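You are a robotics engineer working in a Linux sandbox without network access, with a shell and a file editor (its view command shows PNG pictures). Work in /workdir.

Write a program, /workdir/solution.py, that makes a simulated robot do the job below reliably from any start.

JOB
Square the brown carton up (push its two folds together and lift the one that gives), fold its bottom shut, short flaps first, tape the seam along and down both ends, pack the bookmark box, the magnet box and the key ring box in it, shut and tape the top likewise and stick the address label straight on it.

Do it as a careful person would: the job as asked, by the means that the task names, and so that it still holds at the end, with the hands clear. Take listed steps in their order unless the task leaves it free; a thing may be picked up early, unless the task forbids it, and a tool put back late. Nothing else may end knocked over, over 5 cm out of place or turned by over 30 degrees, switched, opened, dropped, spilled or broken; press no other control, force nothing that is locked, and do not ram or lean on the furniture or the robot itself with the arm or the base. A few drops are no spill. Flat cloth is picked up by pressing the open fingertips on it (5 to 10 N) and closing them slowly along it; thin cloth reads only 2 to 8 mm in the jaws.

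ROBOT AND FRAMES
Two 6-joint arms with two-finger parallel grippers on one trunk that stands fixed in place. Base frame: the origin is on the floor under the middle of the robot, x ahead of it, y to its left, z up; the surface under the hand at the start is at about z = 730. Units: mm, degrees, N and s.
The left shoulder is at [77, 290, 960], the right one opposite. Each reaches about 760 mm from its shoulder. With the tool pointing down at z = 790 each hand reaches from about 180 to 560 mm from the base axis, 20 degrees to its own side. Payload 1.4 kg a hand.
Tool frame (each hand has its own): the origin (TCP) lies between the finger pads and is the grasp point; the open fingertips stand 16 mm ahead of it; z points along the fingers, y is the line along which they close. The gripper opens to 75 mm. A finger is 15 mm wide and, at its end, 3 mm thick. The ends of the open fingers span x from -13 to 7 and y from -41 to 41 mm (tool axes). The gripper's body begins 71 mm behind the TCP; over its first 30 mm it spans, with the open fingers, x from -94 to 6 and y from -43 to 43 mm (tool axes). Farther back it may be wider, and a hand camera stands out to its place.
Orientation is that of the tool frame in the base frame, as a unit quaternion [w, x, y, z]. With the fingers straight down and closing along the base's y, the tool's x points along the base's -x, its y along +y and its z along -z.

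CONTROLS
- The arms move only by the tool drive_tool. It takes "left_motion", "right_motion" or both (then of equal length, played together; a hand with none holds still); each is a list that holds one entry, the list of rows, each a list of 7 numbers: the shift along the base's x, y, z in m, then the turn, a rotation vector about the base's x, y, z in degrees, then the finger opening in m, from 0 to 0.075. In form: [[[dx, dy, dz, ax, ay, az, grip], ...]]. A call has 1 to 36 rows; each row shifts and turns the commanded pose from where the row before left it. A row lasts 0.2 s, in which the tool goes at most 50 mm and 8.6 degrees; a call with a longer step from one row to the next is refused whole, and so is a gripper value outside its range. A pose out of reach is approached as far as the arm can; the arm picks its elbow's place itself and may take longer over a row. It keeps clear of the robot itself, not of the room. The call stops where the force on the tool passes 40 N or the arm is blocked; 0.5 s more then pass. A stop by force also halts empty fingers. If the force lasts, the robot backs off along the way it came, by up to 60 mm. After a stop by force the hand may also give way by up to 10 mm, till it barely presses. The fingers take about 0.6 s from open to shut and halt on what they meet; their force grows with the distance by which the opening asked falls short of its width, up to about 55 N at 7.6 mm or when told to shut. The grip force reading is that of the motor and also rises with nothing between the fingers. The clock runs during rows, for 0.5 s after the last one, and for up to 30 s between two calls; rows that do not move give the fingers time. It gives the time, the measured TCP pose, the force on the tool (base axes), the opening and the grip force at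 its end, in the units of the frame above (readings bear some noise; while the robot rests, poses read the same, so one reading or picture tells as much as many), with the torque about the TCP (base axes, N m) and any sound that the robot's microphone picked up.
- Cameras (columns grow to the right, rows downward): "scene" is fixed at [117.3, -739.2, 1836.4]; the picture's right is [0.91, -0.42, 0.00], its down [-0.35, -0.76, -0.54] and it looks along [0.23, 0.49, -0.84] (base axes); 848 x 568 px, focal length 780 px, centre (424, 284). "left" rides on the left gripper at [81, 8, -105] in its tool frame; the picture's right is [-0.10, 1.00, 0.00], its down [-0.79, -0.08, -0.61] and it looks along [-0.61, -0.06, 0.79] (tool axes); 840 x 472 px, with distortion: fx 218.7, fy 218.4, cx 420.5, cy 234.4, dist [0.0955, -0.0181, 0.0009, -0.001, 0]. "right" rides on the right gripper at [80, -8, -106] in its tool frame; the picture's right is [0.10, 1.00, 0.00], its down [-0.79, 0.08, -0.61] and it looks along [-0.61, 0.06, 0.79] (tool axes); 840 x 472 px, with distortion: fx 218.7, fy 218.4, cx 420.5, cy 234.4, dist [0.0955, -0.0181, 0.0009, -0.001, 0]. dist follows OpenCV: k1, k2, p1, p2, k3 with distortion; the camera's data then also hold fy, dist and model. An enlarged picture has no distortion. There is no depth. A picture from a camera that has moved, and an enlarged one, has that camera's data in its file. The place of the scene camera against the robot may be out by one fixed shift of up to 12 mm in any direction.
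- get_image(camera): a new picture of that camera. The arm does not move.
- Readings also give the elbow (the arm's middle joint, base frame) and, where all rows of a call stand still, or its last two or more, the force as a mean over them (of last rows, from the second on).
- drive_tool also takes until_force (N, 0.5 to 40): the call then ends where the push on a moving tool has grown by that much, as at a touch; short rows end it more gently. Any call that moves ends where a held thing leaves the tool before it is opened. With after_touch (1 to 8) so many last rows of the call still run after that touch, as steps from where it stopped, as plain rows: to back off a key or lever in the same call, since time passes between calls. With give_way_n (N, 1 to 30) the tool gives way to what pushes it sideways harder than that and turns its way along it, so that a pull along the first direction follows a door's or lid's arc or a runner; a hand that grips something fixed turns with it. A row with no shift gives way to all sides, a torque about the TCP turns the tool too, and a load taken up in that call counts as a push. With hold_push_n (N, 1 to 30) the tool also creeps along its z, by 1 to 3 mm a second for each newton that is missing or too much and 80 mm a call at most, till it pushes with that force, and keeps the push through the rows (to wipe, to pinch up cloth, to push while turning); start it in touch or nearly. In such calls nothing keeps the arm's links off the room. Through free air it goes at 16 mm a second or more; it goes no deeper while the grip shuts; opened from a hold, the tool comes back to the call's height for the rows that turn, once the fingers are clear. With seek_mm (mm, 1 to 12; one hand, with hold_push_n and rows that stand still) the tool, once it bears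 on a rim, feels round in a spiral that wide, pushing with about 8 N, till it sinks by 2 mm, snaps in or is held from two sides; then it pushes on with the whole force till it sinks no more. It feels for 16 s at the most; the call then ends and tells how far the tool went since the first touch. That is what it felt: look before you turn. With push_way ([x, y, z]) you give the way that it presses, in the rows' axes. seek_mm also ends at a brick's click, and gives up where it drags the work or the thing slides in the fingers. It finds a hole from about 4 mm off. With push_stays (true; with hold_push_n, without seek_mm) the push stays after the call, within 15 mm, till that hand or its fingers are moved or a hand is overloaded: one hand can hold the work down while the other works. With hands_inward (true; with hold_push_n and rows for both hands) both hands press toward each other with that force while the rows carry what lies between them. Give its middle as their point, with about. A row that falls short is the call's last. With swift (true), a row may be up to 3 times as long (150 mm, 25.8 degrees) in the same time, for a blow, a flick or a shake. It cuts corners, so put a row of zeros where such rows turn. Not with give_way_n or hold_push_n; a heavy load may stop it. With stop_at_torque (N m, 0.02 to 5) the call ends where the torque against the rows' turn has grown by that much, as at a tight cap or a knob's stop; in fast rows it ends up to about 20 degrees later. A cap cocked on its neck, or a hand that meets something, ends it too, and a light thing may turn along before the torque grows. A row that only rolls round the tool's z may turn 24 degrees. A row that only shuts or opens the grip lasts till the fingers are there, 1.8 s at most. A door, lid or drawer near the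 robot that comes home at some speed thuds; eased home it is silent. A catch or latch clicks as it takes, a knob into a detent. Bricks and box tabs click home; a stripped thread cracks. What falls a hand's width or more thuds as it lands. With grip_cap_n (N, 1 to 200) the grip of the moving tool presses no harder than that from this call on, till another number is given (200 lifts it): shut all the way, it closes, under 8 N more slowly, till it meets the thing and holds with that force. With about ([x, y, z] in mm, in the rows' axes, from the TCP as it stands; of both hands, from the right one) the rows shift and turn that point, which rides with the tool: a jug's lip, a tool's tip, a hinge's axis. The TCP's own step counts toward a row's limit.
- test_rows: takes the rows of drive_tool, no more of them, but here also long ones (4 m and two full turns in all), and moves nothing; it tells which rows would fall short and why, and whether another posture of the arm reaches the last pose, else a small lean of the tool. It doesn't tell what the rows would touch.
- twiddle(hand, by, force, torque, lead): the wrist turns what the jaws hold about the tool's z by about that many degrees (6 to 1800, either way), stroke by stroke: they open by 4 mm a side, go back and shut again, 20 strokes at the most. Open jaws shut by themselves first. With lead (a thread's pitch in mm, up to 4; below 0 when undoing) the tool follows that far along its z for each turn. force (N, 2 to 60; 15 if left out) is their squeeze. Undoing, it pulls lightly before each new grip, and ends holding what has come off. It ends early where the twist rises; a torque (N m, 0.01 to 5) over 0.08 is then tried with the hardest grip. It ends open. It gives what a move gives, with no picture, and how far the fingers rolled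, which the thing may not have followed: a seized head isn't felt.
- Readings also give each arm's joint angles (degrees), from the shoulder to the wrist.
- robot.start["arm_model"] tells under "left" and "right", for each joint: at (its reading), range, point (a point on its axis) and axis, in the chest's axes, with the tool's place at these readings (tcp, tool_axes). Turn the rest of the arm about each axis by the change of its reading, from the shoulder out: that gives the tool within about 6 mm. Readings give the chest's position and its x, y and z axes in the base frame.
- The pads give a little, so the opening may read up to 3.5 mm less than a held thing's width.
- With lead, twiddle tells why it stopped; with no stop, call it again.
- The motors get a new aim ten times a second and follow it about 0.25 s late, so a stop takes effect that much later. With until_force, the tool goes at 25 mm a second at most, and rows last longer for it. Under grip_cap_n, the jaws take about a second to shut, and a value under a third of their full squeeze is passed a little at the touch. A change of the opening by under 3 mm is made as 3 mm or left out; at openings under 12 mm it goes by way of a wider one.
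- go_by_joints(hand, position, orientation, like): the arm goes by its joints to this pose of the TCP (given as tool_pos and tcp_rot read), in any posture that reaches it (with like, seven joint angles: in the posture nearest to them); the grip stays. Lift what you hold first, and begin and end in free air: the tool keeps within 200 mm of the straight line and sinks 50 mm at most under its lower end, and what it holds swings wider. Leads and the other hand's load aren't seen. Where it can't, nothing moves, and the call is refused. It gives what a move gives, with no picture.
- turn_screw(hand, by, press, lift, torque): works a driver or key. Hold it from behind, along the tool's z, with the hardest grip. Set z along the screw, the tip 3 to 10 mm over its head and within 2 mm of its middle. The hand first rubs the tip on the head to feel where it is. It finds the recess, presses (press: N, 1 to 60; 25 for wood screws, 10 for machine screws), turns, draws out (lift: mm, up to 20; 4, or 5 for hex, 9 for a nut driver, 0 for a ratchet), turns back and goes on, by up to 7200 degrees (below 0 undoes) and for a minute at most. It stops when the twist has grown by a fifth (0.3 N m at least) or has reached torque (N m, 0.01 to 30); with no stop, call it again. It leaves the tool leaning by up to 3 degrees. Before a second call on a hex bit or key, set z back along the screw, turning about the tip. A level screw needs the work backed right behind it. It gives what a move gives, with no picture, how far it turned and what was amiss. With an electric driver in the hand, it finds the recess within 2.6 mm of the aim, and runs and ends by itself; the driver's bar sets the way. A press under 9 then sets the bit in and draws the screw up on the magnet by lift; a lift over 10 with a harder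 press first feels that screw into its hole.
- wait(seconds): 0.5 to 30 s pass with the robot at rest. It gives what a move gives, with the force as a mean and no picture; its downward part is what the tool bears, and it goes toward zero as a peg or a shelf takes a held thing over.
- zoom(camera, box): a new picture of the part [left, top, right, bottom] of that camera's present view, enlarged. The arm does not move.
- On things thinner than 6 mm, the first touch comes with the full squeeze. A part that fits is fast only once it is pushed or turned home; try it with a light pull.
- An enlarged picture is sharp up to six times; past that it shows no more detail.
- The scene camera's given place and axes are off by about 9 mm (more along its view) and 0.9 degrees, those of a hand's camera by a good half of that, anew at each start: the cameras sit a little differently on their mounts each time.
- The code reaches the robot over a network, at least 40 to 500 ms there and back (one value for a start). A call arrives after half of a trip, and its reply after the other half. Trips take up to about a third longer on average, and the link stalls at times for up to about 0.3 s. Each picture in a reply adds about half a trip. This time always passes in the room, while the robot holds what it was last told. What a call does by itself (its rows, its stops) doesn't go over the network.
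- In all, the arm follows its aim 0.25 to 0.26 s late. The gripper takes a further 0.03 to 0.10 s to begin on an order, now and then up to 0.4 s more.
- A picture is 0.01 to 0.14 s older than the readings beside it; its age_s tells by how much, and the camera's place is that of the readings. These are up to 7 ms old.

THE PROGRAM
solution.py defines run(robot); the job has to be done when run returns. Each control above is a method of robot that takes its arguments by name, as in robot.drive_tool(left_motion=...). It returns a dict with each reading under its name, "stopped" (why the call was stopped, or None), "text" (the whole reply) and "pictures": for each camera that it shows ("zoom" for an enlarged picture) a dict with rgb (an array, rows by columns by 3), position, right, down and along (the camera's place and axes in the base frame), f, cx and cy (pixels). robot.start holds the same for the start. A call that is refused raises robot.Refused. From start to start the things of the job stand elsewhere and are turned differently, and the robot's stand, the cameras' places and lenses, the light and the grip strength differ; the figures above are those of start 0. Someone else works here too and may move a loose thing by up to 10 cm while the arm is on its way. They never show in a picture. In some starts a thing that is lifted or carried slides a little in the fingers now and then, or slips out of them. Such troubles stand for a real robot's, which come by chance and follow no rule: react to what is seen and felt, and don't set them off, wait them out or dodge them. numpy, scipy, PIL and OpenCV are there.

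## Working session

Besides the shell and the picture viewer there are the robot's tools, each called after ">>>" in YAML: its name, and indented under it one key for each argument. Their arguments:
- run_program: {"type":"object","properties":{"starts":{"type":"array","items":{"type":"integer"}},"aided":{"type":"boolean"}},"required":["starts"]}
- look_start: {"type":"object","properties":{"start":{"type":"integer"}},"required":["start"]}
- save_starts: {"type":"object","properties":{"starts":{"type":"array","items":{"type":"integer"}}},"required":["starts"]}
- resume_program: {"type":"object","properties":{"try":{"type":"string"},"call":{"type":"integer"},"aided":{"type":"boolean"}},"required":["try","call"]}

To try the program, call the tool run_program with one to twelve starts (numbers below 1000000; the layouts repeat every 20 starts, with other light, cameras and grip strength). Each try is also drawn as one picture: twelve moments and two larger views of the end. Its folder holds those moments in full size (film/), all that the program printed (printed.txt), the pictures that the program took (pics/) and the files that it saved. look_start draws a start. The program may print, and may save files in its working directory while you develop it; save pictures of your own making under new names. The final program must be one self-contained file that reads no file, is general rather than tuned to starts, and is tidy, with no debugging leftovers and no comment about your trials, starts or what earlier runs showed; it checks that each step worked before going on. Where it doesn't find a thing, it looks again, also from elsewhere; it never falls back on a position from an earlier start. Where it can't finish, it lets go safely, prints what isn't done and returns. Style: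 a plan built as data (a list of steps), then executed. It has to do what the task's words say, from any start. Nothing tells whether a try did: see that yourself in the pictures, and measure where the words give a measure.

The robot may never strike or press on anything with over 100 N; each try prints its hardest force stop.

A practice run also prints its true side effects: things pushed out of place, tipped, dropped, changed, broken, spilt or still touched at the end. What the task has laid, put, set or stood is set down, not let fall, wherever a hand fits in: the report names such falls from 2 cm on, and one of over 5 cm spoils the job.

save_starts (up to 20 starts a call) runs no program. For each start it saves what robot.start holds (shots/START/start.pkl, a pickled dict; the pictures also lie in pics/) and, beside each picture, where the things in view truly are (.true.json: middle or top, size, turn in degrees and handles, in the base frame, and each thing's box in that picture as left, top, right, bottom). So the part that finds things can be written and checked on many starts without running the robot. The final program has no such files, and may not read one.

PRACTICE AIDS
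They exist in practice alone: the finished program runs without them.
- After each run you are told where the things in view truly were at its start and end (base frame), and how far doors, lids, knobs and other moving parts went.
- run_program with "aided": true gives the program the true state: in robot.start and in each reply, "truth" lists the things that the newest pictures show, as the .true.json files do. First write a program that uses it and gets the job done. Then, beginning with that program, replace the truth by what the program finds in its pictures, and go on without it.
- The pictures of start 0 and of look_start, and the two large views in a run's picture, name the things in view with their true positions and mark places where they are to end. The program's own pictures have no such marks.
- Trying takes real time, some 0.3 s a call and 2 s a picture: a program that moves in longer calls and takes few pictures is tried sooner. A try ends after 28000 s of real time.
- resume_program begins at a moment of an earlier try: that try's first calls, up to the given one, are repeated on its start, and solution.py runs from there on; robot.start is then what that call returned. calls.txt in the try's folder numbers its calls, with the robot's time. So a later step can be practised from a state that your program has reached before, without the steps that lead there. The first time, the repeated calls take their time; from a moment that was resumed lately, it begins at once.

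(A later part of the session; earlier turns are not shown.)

```bash
cd /workdir/dev; ./S 83; W=170 X=zzz ./T 083_start6 1 | head -30; W=150 ./T 083_start2 3 | grep -v prise; W=150 ./T 083_start7 3 | grep -v prise
```

```text
083_start2: last step 2 done cpu 47 rej 1
    Trying to square the carton up: stopped in row 4 (right hand): the force on the tool passed its limit at 41 N (the readings are from after the stop).
    ror: can't multiply sequence by non-int of type 'numpy.bool'
083_start6: last step 1 FAILED cpu 51 rej 0
    Trying to set the boxes aside: the magnet box is not between the fingers.
    Trying to set the boxes aside: the fingers met something beside the magnet box.
    Trying to set the boxes aside: the magnet box is not between the fingers.
083_start7: last step 2 done cpu 47 rej 3
    Trying to square the carton up: stopped in row 1 (right hand): the force on the tool passed its limit at 44 N (the readings are from after the stop).
    ror: can't multiply sequence by non-int of type 'numpy.bool'
== 1 set the boxes aside
#57 approach/t L[409,72,800] F[1,0,1] g75 
  see magnet p26 m1.00/504 [413,61,746] y-60 err[-1,0,0] -0.0 
#59 pick_box/m L[409,72,779] F[-1,1,0] g75 
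#60 pick_box/s L[410,71,776] F[-1,0,0] g75 
#61 pick_box/s L[412,70,778] F[-1,0,2] g75 
#62 pick_box/m L[413,71,740] F[0,1,2] g75 
#63 pick_box/s L[413,70,740] F[-1,2,7] g75 d[0,-1,-2] 
#64 pick_box/s L[412,69,740] F[-2,3,12] g75 d[-1,0,-3] 
#65 pick_box/g L[410,69,739] F[0,0,2] g59 
#66 pick_box/g L[415,71,741] F[0,2,8] g75 d[-4,-2,-4] 
#67 pick_box/m L[411,71,796] F[0,0,0] g75 
PRINT Trying to set the boxes aside: the magnet box is not between the fingers.
#68 free_hands:2841 
#69 back_off/m L[391,87,886] F[0,-1,-2] g75 
#70 approach/t L[411,71,800] F[0,0,1] g75 
  see magnet p27 m0.95/504 [412,60,746] y-60 err[-3,-2,0] -0.4 
#72 pick_box/m L[411,71,778] F[1,0,0] g75 
#73 pick_box/s L[410,71,777] F[-1,0,0] g75 
#74 pick_box/m L[410,71,740] F[0,2,4] g75  >>  8: the force on the tool changed by as much as was asked
#75 pick_box/m L[409,70,797] F[0,0,-1] g75 
#76 view_from/t L[362,85,954] F[0,0,-1] g75 
  see magnet p28 m0.98/624 [414,61,746] y-60 err[-1,-1,0] -0.2 
PRINT Trying to set the boxes aside: the fingers met something beside the magnet box.
#78 free_hands:2841 
#79 back_off/m L[348,94,1050] F[-1,1,-2] g75 
#80 approach/t L[411,72,799] F[0,-1,1] g75 
  see magnet p29 m0.98/504 [413,62,746] y-60 err[-2,0,0] -0.4 
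#82 pick_box/m L[411,72,777] F[0,-1,1] g75 
#83 pick_box/m L[411,73,740] F[0,0,2] g75 
== 3 square the carton up
  see carton p34 m0.82/2816 [454,-208,738] y-11 err[-2,-2,3]~2 sh4 fl[0,0,0,0] 
  see carton p36 m0.85/2576 [458,-209,749] y-12 err[-1,-3,3]~3 sh11 fl[0,0,0,0] 
  see carton p38 m0.83/2144 [453,-210,749] y-12 err[-5,-4,3]~3 sh11 fl[0,0,0,0] 
#148 push_folds/m L[486,-16,746] F[-1,0,0] g0 R[416,-403,761] F[0,0,1] g34 
#151 push_folds/f L[482,-14,733] F[0,0,0] g0  >>  6: the force on the tool changed by as much as was asked
#152 push_folds/m L[481,-12,731] F[0,0,3] g0 
#153 push_folds/m R[422,-360,762] F[-2,-2,0] g29 c[461,-197,752] w2 b:0,0,0,0 t:0,0,0,0 >>  12: the force on the tool changed by as much as was asked
#154 push_folds/m R[421,-360,755] F[0,-10,2] g29 d[1,5,8] c[460,-197,748] w2 b:0,0,0,0
#155 push_folds/m R[425,-357,783] F[0,-10,0] g28 d[-1,13,13] c[462,-194,762] w2 b:0,0,0,0
#156 push_folds/m R[430,-350,810] F[-1,-14,3] g27 d[-3,22,17] c[466,-190,777] w2 b:0,0,1,0
#157 push_folds/m R[435,-339,831] F[-1,-21,7] g27 d[-3,33,21] c[468,-184,788] w2 b:0,0,1,0
#158 push_folds/m R[440,-329,847] F[-1,-26,10] g28 d[-5,45,25] c[472,-178,798] w2 b:-1,0,1,0
#159 push_folds/m R[445,-327,859] F[-1,-8,5] g29 d[-4,67,25] c[474,-172,804] w2 b:-2,0,2,0 t:0,0,0,0 >> stops so far: 1, the hardest at 41 N  4: the f
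PRINT Trying to square the carton up:  4: the force on the tool passed its limit at 41 N (the readings are from after the stop).
#160 free_hands:2841  >> stops so far: 1, the hardest at 41 N
#161 back_off/m L[478,36,785] F[1,-1,-2] g25 c[470,-155,804] w6 b:-1,0,1,0 t:0,0,0,0 >> stops so far: 1, the hardest at 41 N  9: the held thing left t
#162 back_off/m L[468,27,820] F[1,0,-1] g25  >> stops so far: 1, the hardest at 41 N
#163 back_off/m R[432,-326,962] F[-1,0,-1] g25 c[468,-145,739] w4 b:-1,0,1,0 t:0,0,0,0 >> stops so far: 1, the hardest at 41 N
#164 park/t L[203,502,1024] F[0,1,1] g75  >> stops so far: 1, the hardest at 41 N
#165 view_from/t R[397,-200,955] F[2,1,0] g75  >> stops so far: 1, the hardest at 41 N
#166 view_from/t R[401,-211,956] F[0,1,-1] g75  >> stops so far: 1, the hardest at 41 N
  see carton p39 m0.44/1664 [463,-191,769] y-6 err[-3,-43,40]~20 sh27 fl[0,0,0,0] REJECTED
in attempt
    try: ok = _attempt(job, step)
              ~~~~~~~~^^^^^^^^^^^
  File "solution.py", line 2871, in attempt
    take_stock(job)
    ~~~~~~~~~~^^^^^
  File "solution.py", line 2862, in take_stock
    job.find(CARTON, RIGHT, SIDES if job.carton.upright else (), {"shear": 12})
    ~~~~~~~~^^^^^^^^^^^^^^^^^^^^^^^^^^^^^^^^^^^^^^^^^^^^^^^^^^^^^^^^^^^^^^^^^^^
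  File "solution.py", line 1586, in find
    if self.accept(name, close, doubt) or self.accept(name, self.search(name, views), doubt):
                                                            ~~~~~~~~~~~^^^^^^^^^^^^^
  File "solution.py", line 1561, in search
    return find_carton([last] + [self.last_seen] * (self.last_seen.upright != last.upright), views, others)
                                ~~~~~~~~~~~~~~~~~^~~~~~~~~~~~~~~~~~~~~~~~~~~~~~~~~~~~~~~~~~
TypeError: can't multiply sequence by non-int of type 'numpy.bool'

== 3 square the carton up
  see carton p31 m0.81/2976 [445,-172,737] y3 err[-3,-3,1]~2 sh3 fl[0,0,0,0] 
  see carton p33 m0.82/2912 [448,-167,737] y0 err[-4,-4,1]~2 sh3 fl[0,0,0,0] 
  see carton p35 m0.81/2896 [448,-165,738] y0 err[-4,-2,2]~2 sh3 fl[0,0,0,0] 
  see carton p37 m0.84/2624 [452,-165,748] y-1 err[-3,-3,1]~2 sh10 fl[0,0,0,0] 
  see carton p39 m0.90/2048 [455,-166,747] y-1 err[0,-4,0]~2 sh10 fl[0,0,0,0] 
#128 push_folds/m L[442,33,743] F[-1,0,1] g0 R[450,-364,761] F[0,0,0] g34 
#131 push_folds/f L[444,31,731] F[1,0,0] g0  >>  6: the force on the tool changed by as much as was asked
#132 push_folds/m L[444,31,730] F[-4,3,8] g0 d[-6,5,-6] 
#133 push_folds/m R[453,-325,754] F[-1,1,0] g34 c[456,-158,748] w10 b:0,0,0,0 t:0,0,0,0 >>  11: the force on the tool changed by as much as was asked
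#134 push_folds/m R[456,-323,754] F[0,-10,3] g30 d[-3,5,4] c[456,-156,749] w2 b:0,0,0,0
#135 push_folds/m R[460,-318,783] F[2,-12,2] g28 d[-6,11,10] c[460,-152,764] w2 b:0,0,0,0
#136 push_folds/m R[466,-310,811] F[1,-13,5] g28 d[-12,20,12] c[464,-148,778] w2 b:0,0,0,0
#137 push_folds/m R[472,-301,833] F[1,-19,6] g28 d[-17,33,16] c[466,-144,790] w2 b:0,0,0,0
#138 push_folds/m R[485,-290,854] F[2,-21,9] g28 d[-30,43,15] c[474,-138,802] w2 b:0,0,0,0
#139 push_folds/m R[501,-275,870] F[3,-28,13] g29 d[-45,56,12] c[482,-131,812] w2 b:0,0,0,0
#140 push_folds/m R[522,-256,881] F[3,-33,17] g30 d[-63,65,6] c[494,-118,819] w2 b:0,0,0,0
#141 push_folds/m R[544,-267,883] F[1,-6,5] g30 d[-87,60,-21] c[504,-118,818] w2 b:0,0,0,0 t:-3,0,0,0 >> stops so far: 1, the hardest at 44 N  1: the 
PRINT Trying to square the carton up:  1: the force on the tool passed its limit at 44 N (the readings are from after the stop).
#142 free_hands:2841 c[503,-118,818] w2 b:0,0,0,0 t:-3,0,0,0 >> stops so far: 1, the hardest at 44 N
#143 back_off/m L[435,70,825] F[1,0,-1] g25 c[488,-102,814] w2 b:0,0,0,0 t:-2,0,0,-0 >> stops so far: 1, the hardest at 44 N
#144 back_off/m R[480,-264,958] F[0,1,0] g52 c[488,-115,739] w4 b:0,0,0,0 t:-1,0,1,0 >> stops so far: 1, the hardest at 44 N
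#145 park/t L[214,508,1032] F[1,0,0] g75  >> stops so far: 1, the hardest at 44 N
#146 park/t L[202,503,1024] F[-1,0,0] g75  >> stops so far: 1, the hardest at 44 N
#147 view_from/t R[388,-166,946] F[-1,-1,0] g75  >> stops so far: 1, the hardest at 44 N
#148 view_from/t R[406,-178,956] F[-1,0,-1] g75  >> stops so far: 1, the hardest at 44 N
  see carton p40 m0.46/1600 [464,-152,760] y2 err[-27,-36,28]~21 sh19 fl[0,0,0,0] REJECTED
in attempt
    try: ok = _attempt(job, step)
              ~~~~~~~~^^^^^^^^^^^
  File "solution.py", line 2871, in attempt
    take_stock(job)
    ~~~~~~~~~~^^^^^
  File "solution.py", line 2862, in take_stock
    job.find(CARTON, RIGHT, SIDES if job.carton.upright else (), {"shear": 12})
    ~~~~~~~~^^^^^^^^^^^^^^^^^^^^^^^^^^^^^^^^^^^^^^^^^^^^^^^^^^^^^^^^^^^^^^^^^^^
  File "solution.py", line 1586, in find
    if self.accept(name, close, doubt) or self.accept(name, self.search(name, views), doubt):
                                                            ~~~~~~~~~~~^^^^^^^^^^^^^
  File "solution.py", line 1561, in search
    return find_carton([last] + [self.last_seen] * (self.last_seen.upright != last.upright), views, others)
                                ~~~~~~~~~~~~~~~~~^~~~~~~~~~~~~~~~~~~~~~~~~~~~~~~~~~~~~~~~~~
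TypeError: can't multiply sequence by non-int of type 'numpy.bool'
```

```bash
cd /workdir/dev; cat off.py | head -40; cat > /tmp/e3.py <<'E'
import sys; sys.path.insert(0,'/workdir/dev')
from ed import sub
sub('d','''        return self.rotation[2, 2] > 0.5
''','''        return bool(self.rotation[2, 2] > 0.5)
''')
sub('h','''    """The right fold between the fingertips: the upper one lies on top, the lower one pushes."""
    c, s = cos_sin(max(shear, 50))
    place = vec(0, -382 + 20 + 16.7 * c / s, 6) + swung(shear) + shift
    turn = rz(carton.yaw)
    return tip_at(carton.left_fold() + turn @ place, turn @ rx(40) @ leaning(0, tilt), 26.0, TIP + (0, 13, 0)).pushing(-press * UP)
''','''    """The right fold between the fingertips: the lower one pushes, the upper one comes down on top as the carton opens."""
    c, s = cos_sin(max(shear, 50))
    place = vec(0, -382 + 20 + 16.7 * c / s, 6) + swung(shear) + shift
    turn, gap = rz(carton.yaw), 46.0 if shear < 55 else 26.0
    aim = tip_at(carton.left_fold() + turn @ place, turn @ rx(40) @ leaning(0, tilt), gap, TIP + (0, 26 - gap / 2, 0))
    return aim.pushing(-press * UP)
''')
sub('h','''    beside = fold_push(carton, tilt, first, (0, -30, 5)).gripping(34.0)
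''','''    beside = fold_push(carton, tilt, first, (0, -30, 5))
''')
sub('h','''[:, 1] - 36, 0), carton.yaw)
    fold = partial(fold_push, carton, tilt)
    for shear in np.linspace(first, 88, 7):
        rig.move({RIGHT: fold(shear, (0, np.interp(shear, (10, 30, 88), (12, 14, 5)), 2))}, speed=8, loose=True)
''','''[:, 1] - 36, 0), carton.yaw)
    fold, way = partial(fold_push, carton, tilt), []
    for shear in np.linspace(first, 88, 7):
        way.append({RIGHT: fold(shear, (0, np.interp(shear, (10, 30, 88), (13, 14, 5)), np.interp(shear, (40, 70), (5, 2))))})
        rig.move(way[-1], speed=8, loose=True)
        if norm(rig[RIGHT].here().point - rig[RIGHT].aim.point) > 30:
            rig.move(*way[::-1], {RIGHT: beside}, speed=12, loose=True)
            raise Trouble("the carton's folds do not give")
''')
sub('h','''{RIGHT: fold(OPEN_SHEAR - 10, (0, -10, 15))}''','''{RIGHT: fold(OPEN_SHEAR - 6, (0, -16, 10))}''')
sub('g','''    height = GRASP_Z - 0.1 * abs(grasp.tilt) + 0.45 * abs(grasp.lean)''','''    height = GRASP_Z - 0.1 * abs(grasp.tilt) + LEAN_LIFT * abs(grasp.lean)''')
sub('g','''GRASP_Z = TABLE_Z + 22
''','''GRASP_Z = TABLE_Z + 22
LEAN_LIFT = 0.6  # mm per degree, which keeps the lower finger off the table
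''')
sub('g','''    if abs(rig[hand].gap() - box.size[1] + 2) > 5:''','''    if not -7 < rig[hand].gap() - box.size[1] < 3 + 0.5 * abs(grasp.lean):''')
sub('g','''.up(0.45 * abs(grasp.lean)))''','''.up(LEAN_LIFT * abs(grasp.lean)), box.size[1] - 2)''')
sub('g','''job.take(RIGHT, GUN, rig[RIGHT].here())''','''job.take(RIGHT, GUN, rig[RIGHT].here(), rig[RIGHT].gap())''')
sub('f','''    def take(self, hand, name, aim):''','''    def take(self, hand, name, aim, gap):''')
sub('f','''self.things.pop(name), self.rig[hand].gap())''','''self.things.pop(name), gap)''')
E
python3 /tmp/e3.py; ./bld tries=3; cat > /tmp/t1.py <<'E'
import sys; sys.path.insert(0,'/workdir/dev')
from off import *
import time
for run,pics in (('083_start7',[40]),('083_start2',[39]),('082_start2',[39]),('082_start7',[58]),('082_start7',[58,59]),('082_start7',[63])):
    d=obj(run,f'fit{pics[-1]:03d}'); V=[v for v in views_of(run) if v.number in pics]
    others=ROBOT_BODY+[b for n,t in d['things'].items() if n not in (CARTON,'table') for b in t.blocks()]
    g=obj(run,f'fit{pics[0]-1:03d}')['things'][CARTON] if glob.glob(f'/workdir/runs/{run}/fit{pics[0]-1:03d}.pkl') else d['things'][CARTON]
    t=time.process_time(); f=find_carton([g],V,others); print(run,pics,f'{time.process_time()-t:.0f}s m{f.match:.2f}/{f.seen}',truth_error(CARTON,f.thing,V[-1].truth))
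E
python3 /tmp/t1.py
```

```text
"""offline access to the final modules and to recorded runs"""
import sys,os,glob,types,json,pickle
os.makedirs('/tmp/off',exist_ok=True); os.chdir('/tmp/off')
_src=''.join(open(f).read() for f in sorted(glob.glob('/workdir/fin/[a-z]_*.py')))+open('/workdir/dev/hook.py').read()
mod=types.ModuleType('solution'); sys.modules['solution']=mod; exec(compile(_src,'/tmp/off/solution.py','exec'),mod.__dict__); open('/tmp/off/solution.py','w').write(_src)
globals().update({k:v for k,v in mod.__dict__.items() if not k.startswith('__')})
mod.Fixed=namedtuple('Fixed','solids'); mod.SPY[:]=[None]; mod._log=sys.stdout
def rundir(r): return sorted(glob.glob(f'/workdir/runs/{r}' if '_' in r else f'/workdir/runs/{r}*'))[0] if r else sorted(glob.glob('/workdir/runs/*'),key=os.path.getmtime)[-1]
def obj(r,name): return undump(open(glob.glob(f'{rundir(r)}/{name}*')[0],'rb').read())
def metas(r):
    f=open(rundir(r)+'/views.pkl','rb'); o=[]
    while True:
        try: o.append(pickle.load(f))
        except EOFError: return o
def views_of(r,rig=None,pick=None):
    fs=[f for f in sorted(glob.glob(rundir(r)+'/pics/*.png'),key=lambda f:int(os.path.basename(f).split('_')[0])) if not os.path.basename(f).startswith('000')]
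    M=metas(r); o=[]; fs=fs[len(fs)-M[-1]['number']:] if len(fs)>M[-1]['number'] and False else fs
    for k,m in enumerate(M):
        if pick is not None and k not in pick and k-len(M) not in pick: continue
        v=View.__new__(View); v.__dict__.update(m); v.file=fs[m['number']-1]; assert v.hand in v.file,(v.file,v.hand); v.rgb=cv2.imread(v.file)[...,::-1].copy()
        if rig: v.place(rig)
        o.append(v)
    return o
def save(im,n='a'): cv2.imwrite(f'/workdir/w/{n}.png',np.ascontiguousarray(im[...,::-1]))
def tile(ims,cols):
    ims=list(ims)+[np.zeros_like(ims[0])]*(-len(ims)%cols); return np.vstack([np.hstack(ims[i:i+cols]) for i in range(0,len(ims),cols)])
def true_things(s):
    T={}
    for f in glob.glob(f'/workdir/shots/{s%20}/pics/*.true.json'):
        for t in json.load(open(f))['things']: T[t['name']]=t
    return TTraceback (most recent call last):
  File "/tmp/t1.py", line 8, in <module>
    t=time.process_time(); f=find_carton([g],V,others); print(run,pics,f'{time.process_time()-t:.0f}s m{f.match:.2f}/{f.seen}',truth_error(CARTON,f.thing,V[-1].truth))
                             ~~~~~~~~~~~^^^^^^^^^^^^^^
  File "/tmp/off/solution.py", line 1431, in find_carton
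    fits += [locate(shape, views, others, {"x": 112, "y": 112, "yaw": 30}, ["shear"]) for shape in shapes]
             ~~~~~~^^^^^^^^^^^^^^^^^^^^^^^^^^^^^^^^^^^^^^^^^^^^^^^^^^^^^^^^^^^^^^^^^^
  File "/tmp/off/solution.py", line 1326, in locate
    fits = [refine(rough, views, others, names) for rough in rough_fits(thing, views, others, spans)]
                                                             ~~~~~~~~~~^^^^^^^^^^^^^^^^^^^^^^^^^^^^^
  File "/tmp/off/solution.py", line 1263, in rough_fits
    shown = view.shows(moved, pixels)
  File "/tmp/off/solution.py", line 734, in shows
    return inside & (self.free_range[cell[..., 1], cell[..., 0]] > np.linalg.norm(points - self.centre, axis=-1))
                     ^^^^^^^^^^^^^^^
AttributeError: 'View' object has no attribute 'free_range'
```

```bash
cd /workdir/dev; sed -n '/^class View/,/^def /p' ../fin/c_sight.py | head -90
```

```text
class View:
    """A hand camera's picture, with the arms as they stood."""

    def __init__(self, rig, hand):
        picture = rig.robot.get_image(camera=hand)["pictures"][hand]
        self.hand, self.rgb = hand, picture["rgb"]
        self.focal, self.middle = vec(picture["f"], picture["fy"]), vec(picture["cx"], picture["cy"])
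        self.distortion = vec(*picture["dist"])
        self.stance = {h: (rig[h].loaded_joints(), rig[h].gap()) for h in HANDS}
        self.place(rig)

    def place(self, rig):
        """Works out where the camera was, and how far each of its rays gets before it meets an arm."""
        self.centre, self.rotation = rig[self.hand].model.camera(self.stance[self.hand][0])
        bulk = np.vstack([balls(h, rig[h].model.links(q + rig[h].model.error(q)), gap) for h, (q, gap) in self.stance.items()])
        local, radius = (bulk[:, :3] - self.centre) @ self.rotation, bulk[:, 3]
        distance = np.linalg.norm(local, axis=1)
        keep = (distance > 2.6 * radius) & (distance > 60)
        local, radius, distance = local[keep], radius[keep] + 4, distance[keep]
        height, width = self.rgb.shape[:2]
        grid = np.stack(np.meshgrid(np.arange(2, width, 4), np.arange(2, height, 4)), -1)
        hit = self.rays(grid).astype("f4") @ unit(local).T.astype("f4") > np.sqrt(1 - (radius / distance) ** 2)
        order = np.argsort(distance)
        self.free_range = np.where(hit.any(-1), distance[order][hit[..., order].argmax(-1)], np.inf)

    def colours(self):
        """Logarithms of brightness, of red over green and of green over blue."""
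        red, green, blue = cv2.split(np.log(self.rgb.astype("f4") + 8))
        return cv2.merge([cv2.GaussianBlur(layer, (0, 0), blur)
                          for layer, blur in (((red + green + blue) / 3, 0.9), (red - green, 1.4), (green - blue, 1.4))])

    @cached_property
    def slopes(self):
        layers = self.colours() * np.float32((1, 2.5, 1.5))
        return [cv2.Sobel(layers, -1, *order, scale=SLOPE_SCALE / 8).astype("i2") for order in ((1, 0), (0, 1))]

    @cached_property
    def edge_maps(self):
        """At half size, for each of eight directions: how much of an edge lies near each pixel."""
        spread = cv2.getStructuringElement(cv2.MORPH_ELLIPSE, (7, 7))
        slopes = [slope.astype("f4") for slope in self.slopes]
        maps = (cv2.dilate(edge_strength(*slopes, *cos_sin(22.5 * k)), spread) for k in range(8))
        return np.array([cv2.GaussianBlur(image, (0, 0), 2)[::2, ::2].astype("f2") for image in maps])

    def rays(self, pixels):
        """Directions in the camera's own frame."""
        lens = np.array([[self.focal[0], 0, self.middle[0]], [0, self.focal[1], self.middle[1]], [0, 0, 1]])
        flat = cv2.undistortPointsIter(pixels.reshape(-1, 1, 2).astype("f4"), lens, self.distortion, None, None,
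                                       (cv2.TERM_CRITERIA_COUNT, 20, 0)).reshape(pixels.shape)
        return unit(np.concatenate([flat, np.ones(pixels.shape[:-1] + (1,))], -1))

    def pixels(self, points):
        local = (points - self.centre) @ self.rotation
        depth = np.maximum(local[..., 2], 1e-3)
        x, y = local[..., 0] / depth, local[..., 1] / depth
        k1, k2, p1, p2, _ = self.distortion
        r2 = np.minimum(x * x + y * y, 4.5)
        gain = 1 + k1 * r2 + k2 * r2 * r2
        bent = (x * gain + 2 * p1 * x * y + p2 * (r2 + 2 * x * x), y * gain + p1 * (r2 + 2 * y * y) + 2 * p2 * x * y)
        return np.stack(bent, -1) * self.focal + self.middle

    def shows(self, points, pixels=None):
        """Which points are in the picture, with no arm before them."""
        pixels = self.pixels(points) if pixels is None else pixels
        size = self.rgb.shape[1::-1]
        inside = ((pixels > 4) & (pixels < np.subtract(size, 5))).all(-1)
        cell = np.where(inside[..., None], pixels / 4, 0).astype(int)
        return inside & (self.free_range[cell[..., 1], cell[..., 0]] > np.linalg.norm(points - self.centre, axis=-1))

    def sample(self, image, points):
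        """An image of this view at a grid of points, and where that is valid."""
        pixels = self.pixels(points).astype("f4")
        values = cv2.remap(image, pixels[..., 0], pixels[..., 1], cv2.INTER_CUBIC, borderMode=cv2.BORDER_REPLICATE)
        return values, self.shows(points, pixels)


Sheet = namedtuple("Sheet", "origin across down size")
Sheet.__doc__ = "A plane seen as an image: the place of its first pixel, a pixel's two steps, width and height."


def sheet_points(sheet, pixels=None):
```

```bash
cd /workdir/dev; cat >> off.py <<'E'

def shots(run,pics):
    """the views with these picture numbers, placed"""
    job=undump(open(sorted(glob.glob(rundir(run)+'/state*'))[0],'rb').read())
    return views_of(run,job.rig,[k for k,m in enumerate(metas(run)) if m['number'] in pics])
def drawn(v,things,col=(255,0,0),im=None):
    im=v.rgb.copy() if im is None else im
    for t in things:
        for a,b in t.edges():
            P=np.linspace(t.at(*a),t.at(*b),8); px=v.pixels(P)
            if (((P-v.centre)@v.rotation)[:,2]>5).all(): cv2.polylines(im,[np.round(px*8).astype('i4')],False,col,1,cv2.LINE_AA,3)
    return im
E
sed -i 's/V=\[v for v in views_of(run) if v.number in pics\]/V=shots(run,pics)/' /tmp/t1.py; python3 /tmp/t1.py
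```

```text
PRINT 083_start7 [40] 3s m0.84/2080 err[-3, -5, 1]~2 sh5 fl[0, 0, 0, 0]
PRINT 083_start2 [39] 3s m0.83/1792 err[-4, -1, 5]~3 sh7 fl[0, 0, 0, 0]
PRINT 082_start2 [39] 3s m0.96/1472 err[-15, -1, 5]~3 sh7 fl[0, 0, 0, 0]
PRINT 082_start7 [58] 2s m0.52/2224 err[30, -67, 0]~90 sh88 fl[38, 63, -10, 77]
PRINT 082_start7 [58, 59] 3s m0.91/3552 err[-3, -2, 0]~1 sh87 fl[30, 74, -3, 87]
PRINT 082_start7 [63] 2s m0.66/1776 err[14, -30, 0]~9 sh89 fl[4, 73, -1, 86]
```

```bash
cd /workdir/dev; sed -i 's/^LOOSE_SHEAR = 7 /LOOSE_SHEAR = 8.5 /' ../fin/h_open.py; ./bld tries=3; timeout 500 python3 dry3.py 1 6 6 7
```

```text
6 ok 234c 84p 64s
7 ok 103c 32p 3s
```

>>> run_program:
  starts: [2,7,6]
  aided: true

```text
start 2: the program ran to its end; ended at 498 s after 261 calls; force stops 4, the hardest at 49 N; side effects: none; picture: runs/084_start2/film.png
truly, at the start (base frame, mm): brown carton middle [471.0, -127.0, 732.0], turned -101.0 degrees; bookmark box middle [405.0, 201.0, 742.0], turned -27.0 degrees; brown carton inside top [427.0, -119.0, 813.0], turned -101.0 degrees; magnet box middle [498.0, 89.0, 746.0], turned 7.0 degrees; key ring box middle [310.0, 8.0, 744.0], turned -177.0 degrees; address label middle [671.0, 44.0, 805.0], turned -61.0 degrees; chipboard gift tag middle [340.0, 590.0, 761.0], turned -7.0 degrees; kitchen scale tare button middle [365.0, 674.0, 779.0], slid to -0.0 (shut 0.0, open 2.0); chipboard gift tag middle [170.0, 590.0, 761.0], turned 6.0 degrees; brown carton front bottom flap middle [381.0, -110.0, 732.0], turned to 0.0 degrees (shut 90.0, open 0.0); brown carton left bottom flap middle [391.0, -81.0, 738.0], turned to 0.0 degrees (shut 90.0, open 0.0); brown carton back bottom flap middle [351.0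, -267.0, 741.0], turned to 0.0 degrees (shut 90.0, open 0.0); brown carton left wall middle [476.0, -98.0, 738.0], turned to 2.0 degrees (shut 90.0, open 0.0); brown carton right bottom flap middle [350.0, -298.0, 735.0], turned to -0.0 degrees (shut 90.0, open 0.0); kitchen scale middle [310.0, 760.0, 769.0], turned 0.0 degrees; brown carton back wall middle [441.0, -284.0, 741.0], turned to 178.0 degrees (shut 90.0, open 0.0)
truly, at the end (base frame, mm): brown carton middle [485.0, -30.0, 732.0], turned -102.0 degrees; bookmark box middle [405.0, 201.0, 742.0], turned -27.0 degrees; brown carton inside top [441.0, -21.0, 814.0], turned -102.0 degrees; magnet box middle [533.0, 241.0, 746.0], turned 1.0 degrees; address label middle [671.0, 44.0, 805.0], turned -61.0 degrees; chipboard gift tag middle [170.0, 590.0, 761.0], turned 6.0 degrees; chipboard gift tag middle [340.0, 590.0, 761.0], turned -7.0 degrees; kitchen scale tare button middle [365.0, 674.0, 779.0], slid to -0.0 (shut 0.0, open 2.0); kitchen scale middle [310.0, 760.0, 769.0], turned 0.0 degrees; teal tape gun middle [452.0, -616.0, 759.0], turned 35.0 degrees
truly, parts that move: kitchen scale tare button slides from 0 (shut) to 2 (open) mm: -0 at the start, -0 to -0 on the way, -0 at the end; brown carton front bottom flap turns from 90 (shut) to 0 (open) degrees: 0 at the start, -0.1 to 0.3 on the way, -0 at the end; brown carton left bottom flap turns from 90 (shut) to 0 (open) degrees: 0 at the start, 0 to 0.4 on the way, 0.4 at the end; brown carton back bottom flap turns from 90 (shut) to 0 (open) degrees: 0 at the start, 0 to 0.9 on the way, 0.4 at the end; brown carton left wall turns from 90 (shut) to 0 (open) degrees: 2 at the start, 2 to 39 on the way, 5.2 at the end; brown carton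 right bottom flap turns from 90 (shut) to 0 (open) degrees: -0 at the start, -1.4 to 0.1 on the way, -0 at the end; brown carton back wall turns from 90 (shut) to 0 (open) degrees: 178 at the start, 141 to 178 on the way, 174.8 at the end; brown carton right wall turns from 90 (shut) to 0 (open) degrees: 2 at the start, 2 to 39 on the way, 5.2 at the end

start 7: the program ran to its end; ended at 370 s after 177 calls; force stops 0; side effects: none; picture: runs/084_start7/film.png
truly, at the start (base frame, mm): brown carton middle [443.0, -89.0, 732.0], turned -87.0 degrees; bookmark box middle [459.0, 279.0, 742.0], turned 51.0 degrees; brown carton inside top [399.0, -92.0, 813.0], turned -87.0 degrees; magnet box middle [523.0, 127.0, 746.0], turned 24.0 degrees; key ring box middle [373.0, 126.0, 744.0], turned -145.0 degrees; address label middle [695.0, 114.0, 805.0], turned -94.0 degrees; brown carton left bottom flap middle [354.0, -64.0, 738.0], turned to 0.0 degrees (shut 90.0, open 0.0); brown carton front bottom flap middle [352.0, -94.0, 732.0], turned to 0.0 degrees (shut 90.0, open 0.0); brown carton left wall middle [441.0, -59.0, 738.0], turned to 2.0 degrees (shut 90.0, open 0.0); brown carton back bottom flap middle [361.0, -254.0, 741.0], turned to 0.0 degrees (shut 90.0, open 0.0); brown carton right bottom flap middle [367.0, -284.0, 735.0], turned to -0.0 degrees (shut 90.0, open 0.0); brown carton back wall middle [452.0, -249.0, 741.0], turned to 178.0 degrees (shut 90.0, open 0.0); brown carton left top flap middle [529.0, -54.0, 738.0], turned to 0.0 degrees (shut 90.0, open 0.0); brown carton front top flap middle [534.0, -84.0, 732.0], turned to 0.0 degrees (shut 90.0, open 0.0); brown carton right wall middle [454.0, -279.0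, 735.0], turned to 2.0 degrees (shut 90.0, open 0.0); chipboard gift tag middle [170.0, 690.0, 761.0], turned 6.0 degrees
truly, at the end (base frame, mm): brown carton middle [463.0, -152.0, 732.0], turned -86.0 degrees; bookmark box middle [459.0, 279.0, 742.0], turned 51.0 degrees; brown carton inside top [419.0, -156.0, 813.0], turned -86.0 degrees; magnet box middle [523.0, 127.0, 746.0], turned 24.0 degrees; key ring box middle [373.0, 126.0, 744.0], turned -145.0 degrees; address label middle [695.0, 114.0, 805.0], turned -94.0 degrees; chipboard gift tag middle [170.0, 690.0, 761.0], turned 6.0 degrees; chipboard gift tag middle [340.0, 690.0, 761.0], turned -7.0 degrees; brown carton back bottom flap middle [384.0, -316.0, 763.0], turned to 0.0 degrees (shut 90.0, open 0.0); brown carton right bottom flap middle [390.0, -347.0, 745.0], turned to -0.1 degrees (shut 90.0, open 0.0); teal tape gun middle [468.0, -595.0, 759.0], turned 35.0 degrees; brown carton back wall middle [475.0, -309.0, 763.0], turned to 170.2 degrees (shut 90.0, open 0.0); brown carton right wall middle [477.0, -341.0, 745.0], turned to 9.8 degrees (shut 90.0, open 0.0)
truly, parts that move: brown carton left bottom flap turns from 90 (shut) to 0 (open) degrees: 0 at the start, 0 to 0.2 on the way, 0.1 at the end; brown carton front bottom flap turns from 90 (shut) to 0 (open) degrees: 0 at the start, -0.1 to 0.1 on the way, 0 at the end; brown carton left wall turns from 90 (shut) to 0 (open) degrees: 2 at the start, 2 to 52 on the way, 9.8 at the end; brown carton back bottom flap turns from 90 (shut) to 0 (open) degrees: 0 at the start, 0 to 0 on the way, 0 at the end; brown carton right bottom flap turns from 90 (shut) to 0 (open) degrees: -0 at the start, -0.1 to -0 on the way, -0.1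 at the end; brown carton back wall turns from 90 (shut) to 0 (open) degrees: 178 at the start, 128 to 178 on the way, 170.2 at the end; brown carton left top flap turns from 90 (shut) to 0 (open) degrees: 0 at the start, 0 to 0 on the way, 0 at the end; brown carton front top flap turns from 90 (shut) to 0 (open) degrees: 0 at the start, 0 to 0.1 on the way, -0 at the end

start 6: the program ran to its end; ended at 522 s after 269 calls; force stops 0; side effects: none; picture: runs/084_start6/film.png
truly, at the start (base frame, mm): brown carton middle [291.0, -191.0, 732.0], turned -95.0 degrees; bookmark box middle [311.0, 157.0, 742.0], turned -92.0 degrees; brown carton inside top [246.0, -187.0, 813.0], turned -95.0 degrees; magnet box middle [414.0, 61.0, 746.0], turned -60.0 degrees; key ring box middle [244.0, 4.0, 744.0], turned 1.0 degrees; address label middle [529.0, 66.0, 805.0], turned -96.0 degrees; chipboard gift tag middle [240.0, 590.0, 761.0], turned -7.0 degrees; brown carton left wall middle [294.0, -161.0, 738.0], turned to 2.0 degrees (shut 90.0, open 0.0); brown carton left bottom flap middle [207.0, -153.0, 738.0], turned to 0.0 degrees (shut 90.0, open 0.0); brown carton left top flap middle [381.0, -169.0, 738.0], turned to 0.0 degrees (shut 90.0, open 0.0); brown carton front bottom flap middle [200.0, -183.0, 732.0], turned to 0.0 degrees (shut 90.0, open 0.0); brown carton front top flap middle [382.0, -200.0, 732.0], turned to 0.0 degrees (shut 90.0, open 0.0); brown carton back wall middle [276.0, -350.0, 741.0], turned to 178.0 degrees (shut 90.0, open 0.0); brown carton back bottom flap middle [185.0, -342.0, 741.0], turned to 0.0 degrees (shut 90.0, open 0.0); brown carton back top flap middle [367.0, -359.0, 741.0], turned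 to 0.0 degrees (shut 90.0, open 0.0); kitchen scale middle [210.0, 760.0, 769.0], turned 0.0 degrees
truly, at the end (base frame, mm): brown carton middle [349.0, -153.0, 732.0], turned -86.0 degrees; bookmark box middle [311.0, 157.0, 742.0], turned -92.0 degrees; brown carton inside top [304.0, -156.0, 813.0], turned -86.0 degrees; magnet box middle [421.0, 237.0, 746.0], turned 0.0 degrees; key ring box middle [243.0, 231.0, 759.0], turned 91.0 degrees; address label middle [529.0, 66.0, 805.0], turned -96.0 degrees; brown carton back bottom flap middle [269.0, -318.0, 741.0], turned to 0.0 degrees (shut 90.0, open 0.0); teal tape gun middle [428.0, -617.0, 759.0], turned 36.0 degrees; brown carton back wall middle [360.0, -312.0, 741.0], turned to 178.0 degrees (shut 90.0, open 0.0); brown carton back top flap middle [451.0, -306.0, 741.0], turned to 0.0 degrees (shut 90.0, open 0.0)
truly, parts that move: brown carton left wall turns from 90 (shut) to 0 (open) degrees: 2 at the start, 2 to 2 on the way, 2 at the end; brown carton left bottom flap turns from 90 (shut) to 0 (open) degrees: 0 at the start, 0 to 0 on the way, 0 at the end; brown carton left top flap turns from 90 (shut) to 0 (open) degrees: 0 at the start, 0 to 0 on the way, 0 at the end; brown carton front bottom flap turns from 90 (shut) to 0 (open) degrees: 0 at the start, 0 to 0.1 on the way, 0.1 at the end; brown carton front top flap turns from 90 (shut) to 0 (open) degrees: 0 at the start, 0 to 0 on the way, 0 at the end; brown carton back wall turns from 90 (shut) to 0 (open) degrees: 178 at the start, 178 to 178 on the way, 178 at the end; brown carton back bottom flap turns from 90 (shut) to 0 (open) degrees: 0 at the start, 0 to 0 on the way, 0 at the end; brown carton back top flap turns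 from 90 (shut) to 0 (open) degrees: 0 at the start, 0 to 0 on the way, 0 at the end
```

```bash
cd /workdir/dev; ./S 84; W=150 ./T 084_start2 3 | grep -v prise | head -34 | sed 's/>> stops so far.*//'; W=150 ./T 084_start7 3 | grep -v prise | head -22
```

```text
084_start2: last step 3 FAILED cpu 61 rej 1
    Trying to square the carton up: stopped in row 4 (right hand): the force on the tool passed its limit at 43 N (the readings are from after the stop).
    Trying to square the carton up: stopped in row 4 (right hand): the force on the tool passed its limit at 43 N (the readings are from after the stop).
    Backing off: stopped in row 2 (right hand): the force on the tool passed its limit at 49 N (the readings are from after the stop).
    Trying to square the carton up: stopped in row 4 (right hand): the force on the tool passed its limit at 43 N (the readings are from after the stop).
084_start6: last step 3 FAILED cpu 115 rej 3
    Trying to square the carton up: left hand out of reach, approached as far as the arm can: row 10 (row 10: the arm would meet the robot's body.
    Trying to square the carton up: no free way for the left and right hand.
    Trying to square the carton up: no free way for the left and right hand.
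084_start7: last step 3 FAILED cpu 62 rej 5
    Trying to square the carton up: the carton's folds do not give.
    Trying to square the carton up: the carton's folds do not give.
    Trying to square the carton up: the carton's folds do not give.
== 3 square the carton up
  see carton p34 m0.84/2832 [454,-208,738] y-11 err[-2,-2,3]~2 sh4 fl[0,0,0,0] 
  see carton p36 m0.84/2560 [457,-209,748] y-12 err[-1,-3,3]~2 sh11 fl[0,0,0,0] 
  see carton p38 m0.82/2352 [455,-209,748] y-11 err[-4,-4,2]~2 sh10 fl[0,0,0,0] 
#151 push_folds/m L[489,-13,747] F[1,0,1] g0 R[418,-394,770] F[0,0,1] g46 
#154 push_folds/f L[486,-14,732] F[0,1,3] g0  >>  6: the force on the tool changed by as much as was asked
#155 push_folds/m L[486,-13,730] F[-1,0,5] g0 
#156 push_folds/m R[428,-355,764] F[-1,0,0] g46 c[462,-198,751] w12 b:0,0,0,0 t:0,0,0,0 >>  12: the force on the tool changed by as much as was asked
#157 push_folds/m R[428,-351,761] F[1,-3,-1] g46 c[461,-198,751] w12 b:0,0,0,0
#158 push_folds/m R[432,-341,794] F[1,-2,-1] g46 c[464,-194,769] w16 b:0,0,0,0
#159 push_folds/m R[434,-324,827] F[0,-2,0] g46 c[465,-188,790] w18 b:0,0,0,0
#160 push_folds/m R[438,-304,852] F[0,-5,1] g46 c[466,-181,804] w25 b:0,0,0,0
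#161 push_folds/m R[441,-292,876] F[-5,-21,14] g28 d[1,10,-6] c[468,-174,822] w2 b:0,0,0,0
#162 push_folds/m R[442,-283,890] F[-2,-9,7] g27 d[5,27,-7] c[469,-166,830] w2 b:0,0,0,0 t:0,0,0,0 
PRINT Trying to square the carton up:  4: the force on the tool passed its limit at 43 N (the readings are from after the stop).
#163 free_hands:2847  
#164 back_off/m L[488,49,807] F[1,8,-12] g24 d[-5,-28,19] c[466,-134,873] w2 b:0,0,0,0 t:0,0,0,0 
#165 back_off/m R[434,-297,981] F[-2,1,0] g54 c[458,-177,740] w5 b:0,0,0,0 t:0,0,0,0 >> heard: thud stops so far: 1, the hardest at 43 N
#166 park/t L[208,503,1030] F[-1,0,0] g75  
#167 park/t L[200,499,1024] F[0,1,2] g75  
#168 view_from/t R[400,-209,949] F[2,0,1] g75  
#169 view_from/t R[402,-212,956] F[1,0,0] g75  
  see carton p39 m0.64/1680 [455,-188,743] y-9 err[-4,-11,4]~3 sh7 fl[0,0,0,0] REJECTED
  see carton p39 m0.88/1712 [455,-178,744] y-9 err[-3,-1,5]~3 sh8 fl[0,0,0,0] 
#171 approach/t L[320,-90,789] F[0,1,0] g0  
#172 approach/t L[324,-92,790] F[0,0,1] g0  
#173 approach/t R[367,-368,793] F[0,0,1] g0  
#174 approach/t R[368,-368,789] F[1,0,1] g0  
  see carton p41 m0.79/2672 [457,-179,741] y-8 err[-1,-2,2]~2 sh6 fl[0,0,0,0] 
  see carton p43 m0.84/2576 [459,-180,750] y-9 err[-1,-4,3]~3 sh12 fl[0,0,0,0] 
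#191 approach/t L[484,17,800] F[-2,1,0] g0  
#192 approach/t R[434,-367,826] F[-2,1,1] g46  
#193 approach/t R[428,-366,826] F[0,-1,-1] g46  
  see carton p45 m0.83/2368 [457,-179,749] y-9 err[-4,-3,1]~2 sh11 fl[0,0,0,0] 
== 3 square the carton up
  see carton p30 m0.78/2896 [445,-172,738] y3 err[-3,-3,2]~2 sh3 fl[0,0,0,0] 
  see carton p32 m0.83/2608 [448,-172,749] y2 err[-3,-4,3]~3 sh11 fl[0,0,0,0] 
  see carton p34 m0.83/2112 [450,-173,749] y2 err[-1,-5,2]~3 sh11 fl[0,0,0,0] 
#103 push_folds/m L[433,25,748] F[0,0,1] g0 R[455,-363,770] F[0,0,1] g46 
#106 push_folds/f L[433,23,732] F[0,-1,1] g0  >>  5: the force on the tool changed by as much as was asked
#107 push_folds/m L[432,23,731] F[-4,7,13] g0 d[-4,6,-8] 
#108 push_folds/m R[459,-320,765] F[-2,0,-1] g55 c[454,-162,750] w11 b:0,0,0,0 t:0,0,0,0 >>  12: the force on the tool changed by as much as was asked
#109 push_folds/m R[460,-317,763] F[2,-6,0] g47 c[454,-162,752] w13 b:0,0,0,0
#110 push_folds/m R[461,-307,794] F[0,-4,0] g47 c[456,-156,768] w24 b:0,0,0,0
#111 push_folds/m R[462,-286,830] F[0,-4,2] g46 c[456,-148,788] w32 b:0,0,0,0
#112 push_folds/m R[460,-263,854] F[0,-5,2] g47 c[455,-136,800] w46 b:0,0,0,0
#113 push_folds/m R[466,-255,874] F[0,-22,15] g38 d[-13,8,-3] c[459,-132,812] w43 b:0,0,0,0
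#114 push_folds/m R[476,-236,887] F[1,-28,20] g39 d[-23,16,-4] c[467,-120,820] w46 b:0,0,0,0
#115 push_folds/m R[490,-212,896] F[3,-30,22] g40 d[-37,20,-8] c[478,-102,826] w48 b:0,0,0,0
#116 push_folds/m R[459,-360,766] F[-2,2,0] g46 c[462,-152,754] w15 b:0,0,0,0
PRINT Trying to square the carton up: the carton's folds do not give.
#117 free_hands:2847 c[462,-153,754] w15 b:0,0,0,0
#118 back_off/m L[423,45,827] F[0,0,-2] g25 c[463,-172,754] w15 b:0,0,0,0
#119 back_off/m R[454,-385,850] F[0,1,0] g46 c[463,-172,752] w13 b:0,0,0,0
  see carton p35 m0.73/1664 [458,-174,755] y4 err[-6,-1,5]~3 sh16 fl[0,0,0,0] REJECTED
  see carton p35 m0.73/1664 [458,-174,755] y4 err[-6,-1,5]~3 sh16 fl[0,0,0,0] REJECTED
```

```bash
cd /workdir/dev; W=150 ./T 084_start6 3 | head -30;  W=150 ./T 084_start6 1 | tail -16
```

```text
== 3 square the carton up
  see carton p34 m0.74/2608 [281,-271,738] y-5 err[-3,0,2]~2 sh3 fl[0,0,0,0] 
#113 drag/m L[292,-157,767] F[0,0,1] g0 R[270,-385,768] F[1,0,1] g0 c[284,-271,736] w2 b:0,0,0,0
#115 drag/f L[293,-156,740] F[0,0,3] g0  >>  10: the force on the tool changed by as much as was asked
#116 drag/f R[269,-385,744] F[0,0,0] g0  >>  8: the force on the tool changed by as much as was asked
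#117 drag/m L[333,-125,737] F[-4,-2,11] g0 d[9,17,-9] R[325,-355,742] F[-7,-3,15] g0 d[30,10,-5] c[328,-244,736] w2 b:0,0,0,0
#118 drag/m L[350,-111,737] F[-2,-1,10] g0 d[4,13,-8] R[366,-340,743] F[-6,-2,17] g0 d[23,5,-1] c[358,-229,736] w2 b:0,0,0,0
#119 drag/m L[350,-111,737] F[0,-2,13] g0 d[2,10,-8] R[366,-341,743] F[-4,0,18] g0 d[21,1,-2] 
#120 drag/m L[350,-114,784] F[-1,0,-1] g0 R[364,-344,786] F[1,-1,1] g0 
  see carton p36 m0.77/2688 [356,-229,738] y5 err[-2,0,2]~2 sh3 fl[0,0,0,0] 
  see carton p38 m0.82/2480 [362,-228,738] y4 err[4,1,2]~2 sh3 fl[0,0,0,0] 
#127 drag/m L[354,-113,769] F[-2,-1,0] g0 R[371,-342,769] F[0,1,0] g0 
#129 drag/f L[353,-114,740] F[1,0,3] g0  >>  10: the force on the tool changed by as much as was asked
#130 drag/f R[369,-342,743] F[2,0,0] g0 c[358,-229,738] w2 b:0,0,0,0 t:0,0,0,0 >>  9: the force on the tool changed by as much as was asked
#131 drag/m L[351,-114,737] F[1,0,14] g0 d[-8,7,-9] R[367,-343,742] F[0,0,17] g0 d[-11,-1,-5] c[358,-229,736] w2 b:0,0,0,0
#132 drag/m L[350,-115,737] F[2,1,14] g0 d[-11,7,-9] R[367,-344,743] F[1,1,14] g0 d[-14,-2,-5] 
#133 drag/m L[350,-115,738] F[2,-2,12] g0 d[-13,7,-10] R[366,-344,742] F[2,1,11] g0 d[-17,-2,-5] 
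#134 drag/m L[351,-115,785] F[2,-3,-1] g0 R[363,-343,786] F[1,0,-1] g0 
  see carton p40 m0.83/2400 [361,-229,738] y4 err[3,0,2]~2 sh3 fl[0,0,0,0] 
  see carton p42 m0.85/2368 [361,-227,738] y4 err[3,2,2]~2 sh3 fl[0,0,0,0] 
#142 drag/m L[353,-112,767] F[0,0,0] g0 R[367,-340,768] F[1,0,1] g0 
#144 drag/f L[353,-112,740] F[-1,0,3] g0  >>  10: the force on the tool changed by as much as was asked
#145 drag/f R[368,-342,744] F[1,0,3] g0 c[358,-229,737] w2 b:0,0,0,0 t:0,0,0,0 >>  8: the force on the tool changed by as much as was asked
#146 drag/m L[350,-114,738] F[1,0,12] g0 d[-7,5,-9] R[367,-343,743] F[0,1,14] g0 d[-9,-3,-4] c[358,-229,736] w2 b:0,0,0,0
#147 drag/m L[349,-114,738] F[2,0,13] g0 d[-9,5,-9] R[367,-343,743] F[1,1,12] g0 d[-13,-4,-4] 
#148 drag/m L[349,-114,738] F[2,-1,12] g0 d[-11,5,-9] R[366,-343,743] F[2,1,9] g0 d[-15,-5,-4] 
#149 drag/m L[349,-116,787] F[-2,1,-1] g0 R[362,-341,787] F[2,0,-1] g0 
  see carton p44 m0.83/2416 [360,-229,738] y4 err[2,1,2]~2 sh3 fl[0,0,0,0] 
#153 approach/t L[223,-171,789] F[-1,3,0] g0  >> left hand out of reach, approached as far as the arm can: row 10 (row 10: the arm would meet the robo
PRINT Trying to square the carton up: left hand out of reach, approached as far as the arm can: row 10 (row 10: the arm would meet the robot's body.
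#72 move_box/g L[411,239,815] F[-1,-1,0] g73 
  see magnet p27 m1.00/504 [419,237,746] y-0 err[-2,0,0] -0.1 
  see key p28 m1.00/360 [242,4,744] y1 err[-2,0,0] 0.0 
#76 pick_box/m L[251,6,776] F[0,0,1] g71 
#78 pick_box/m L[252,5,735] F[1,0,1] g71 
#80 pick_box/g L[252,4,735] F[0,0,0] g52 
#81 pick_box/m L[252,4,789] F[0,-1,-1] g52 
#82 move_box/t L[239,249,791] F[1,0,-2] g52 
#83 set_down/m L[240,244,754] F[1,0,6] g52 
#84 set_down/m L[240,243,749] F[0,0,11] g52 d[-2,7,-6] 
#85 set_down/m L[240,240,745] F[-2,3,26] g52 d[-2,9,-8] 
#86 set_down/g L[234,240,745] F[-6,2,27] g70 d[4,11,-9] 
#87 set_down/m L[237,251,811] F[0,0,-1] g71 
#88 move_box/g L[237,251,811] F[0,0,-1] g75 
  see key p29 m0.68/372 [240,228,744] y93 err[-3,-3,-15] 1.7 
== 1 done call 89 cpu 3
```

```bash
cd /workdir/dev; X=zzz W=330 ./T 084_start6 3 | awk '/p44/{p=1} p' | head -24 | cut -c1-330; cat > /tmp/t2.py <<'E'
import sys; sys.path.insert(0,'/workdir/dev')
from why import *
job=obj('084_start6','state03'); job.rig.robot=Mock(upgrade(job)); d=obj('084_start6','fit044'); job.things.update(d['things'])
c=job.carton; print(c.centre,c.yaw,job.things['leaflet'].centre,job.things['leaflet'].yaw,job.things['table'].centre,job.things[FEEDER].centre, hold_tilt(job,c), near(job,c))
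for t in (27,21,15,9,3): print(t,why(job,[{LEFT: layer_hold(c, t).up(up)} for up in (0,14, 60)]))
for t in (0,12,24): print(t,why(job,lift_moments(c,t)),'|',why(job,push_moments(c,t)))
E
python3 /tmp/t2.py
```

```text
  see carton p44 m0.83/2416 [360,-229,738] y4 err[2,1,2]~2 sh3 fl[0,0,0,0] 
#152 approach/t R[318,-433,791] F[0,0,0] g0 
#153 approach/t L[223,-171,789] F[-1,3,0] g0  >> left hand out of reach, approached as far as the arm can: row 10 (row 10: the arm would meet the robot's body; short by 14.0 mm and 7.0 degrees)
PRINT Trying to square the carton up: left hand out of reach, approached as far as the arm can: row 10 (row 10: the arm would meet the robot's body.
#154 free_hands:2847 
#155 back_off/m L[223,-171,789] F[0,2,0] g25 
#156 back_off/m R[319,-448,885] F[1,0,-2] g25 
#157 park/t L[203,503,1023] F[1,1,2] g75 
#158 view_from/t R[305,-231,944] F[0,1,0] g75 
#159 view_from/t R[308,-232,945] F[1,0,-1] g75 
  see carton p45 m0.83/1472 [355,-225,741] y3 err[-3,4,6]~3 sh5 fl[0,0,0,0] 
#161 approach/t R[363,-340,790] F[0,0,0] g0 
#162 approach/t L[349,-109,787] F[-2,2,0] g0 
  see carton p47 m0.53/2336 [356,-224,741] y4 err[-2,5,6]~3 sh5 fl[0,0,0,0] REJECTED
#165 view_from/t L[327,-187,909] F[-2,3,-1] g75 
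  see carton p48 m0.78/1248 [355,-223,741] y4 err[-3,6,6]~3 sh5 fl[0,0,0,0] 
#167 approach/t L[349,-108,784] F[1,-2,-1] g0 
#168 approach/t L[349,-110,787] F[1,-1,0] g0 
#169 approach/t R[363,-340,790] F[0,0,1] g0 
#170 drag/m L[348,-111,771] F[-1,0,0] g0 R[364,-339,770] F[0,0,1] g0 
#171 drag/s L[346,-109,766] F[-2,2,0] g0 R[363,-337,767] F[-1,0,0] g0 
#172 drag/f L[346,-108,739] F[-1,0,3] g0  >>  10: the force on the tool changed by as much as was asked
#173 drag/f R[362,-338,743] F[0,0,2] g0 c[358,-229,737] w2 b:0,0,0,0 t:0,0,0,0 >>  8: the force on the tool changed by as much as was asked
#174 drag/m L[344,-111,736] F[-1,5,17] g0 d[5,-15,-11] R[361,-343,742] F[1,8,13] g0 d[-12,-18,-5] c[358,-230,736] w2 b:0,0,0,0
[ 360.2 -228.6  737.6] 3.997343382706333 [ 531.6 -256.9  730. ] -8.287259745221888 [149.1 259.4 730. ] [526.5  66.  805. ] (21, np.float64(-27.17128432099497)) leaflet:12
27 0l:body-robot(-41) 1l:body-robot(-37) 2l:body-robot(-18)
21 0l:body-robot(-29) 1l:body-robot(-29) 2l:J4=77(16) 2l:body-robot(-12)
15 0l:body-robot(-19) 1l:body-robot(-19) 2l:far-10
9 0l:J4=74(6) 0l:body-robot(-10) 1l:far-10 2l:far-12
3 0l:far-11 1l:far-12 2l:far-14
0  | 2r:J4=92(-12)
12  | 
24  | 
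```

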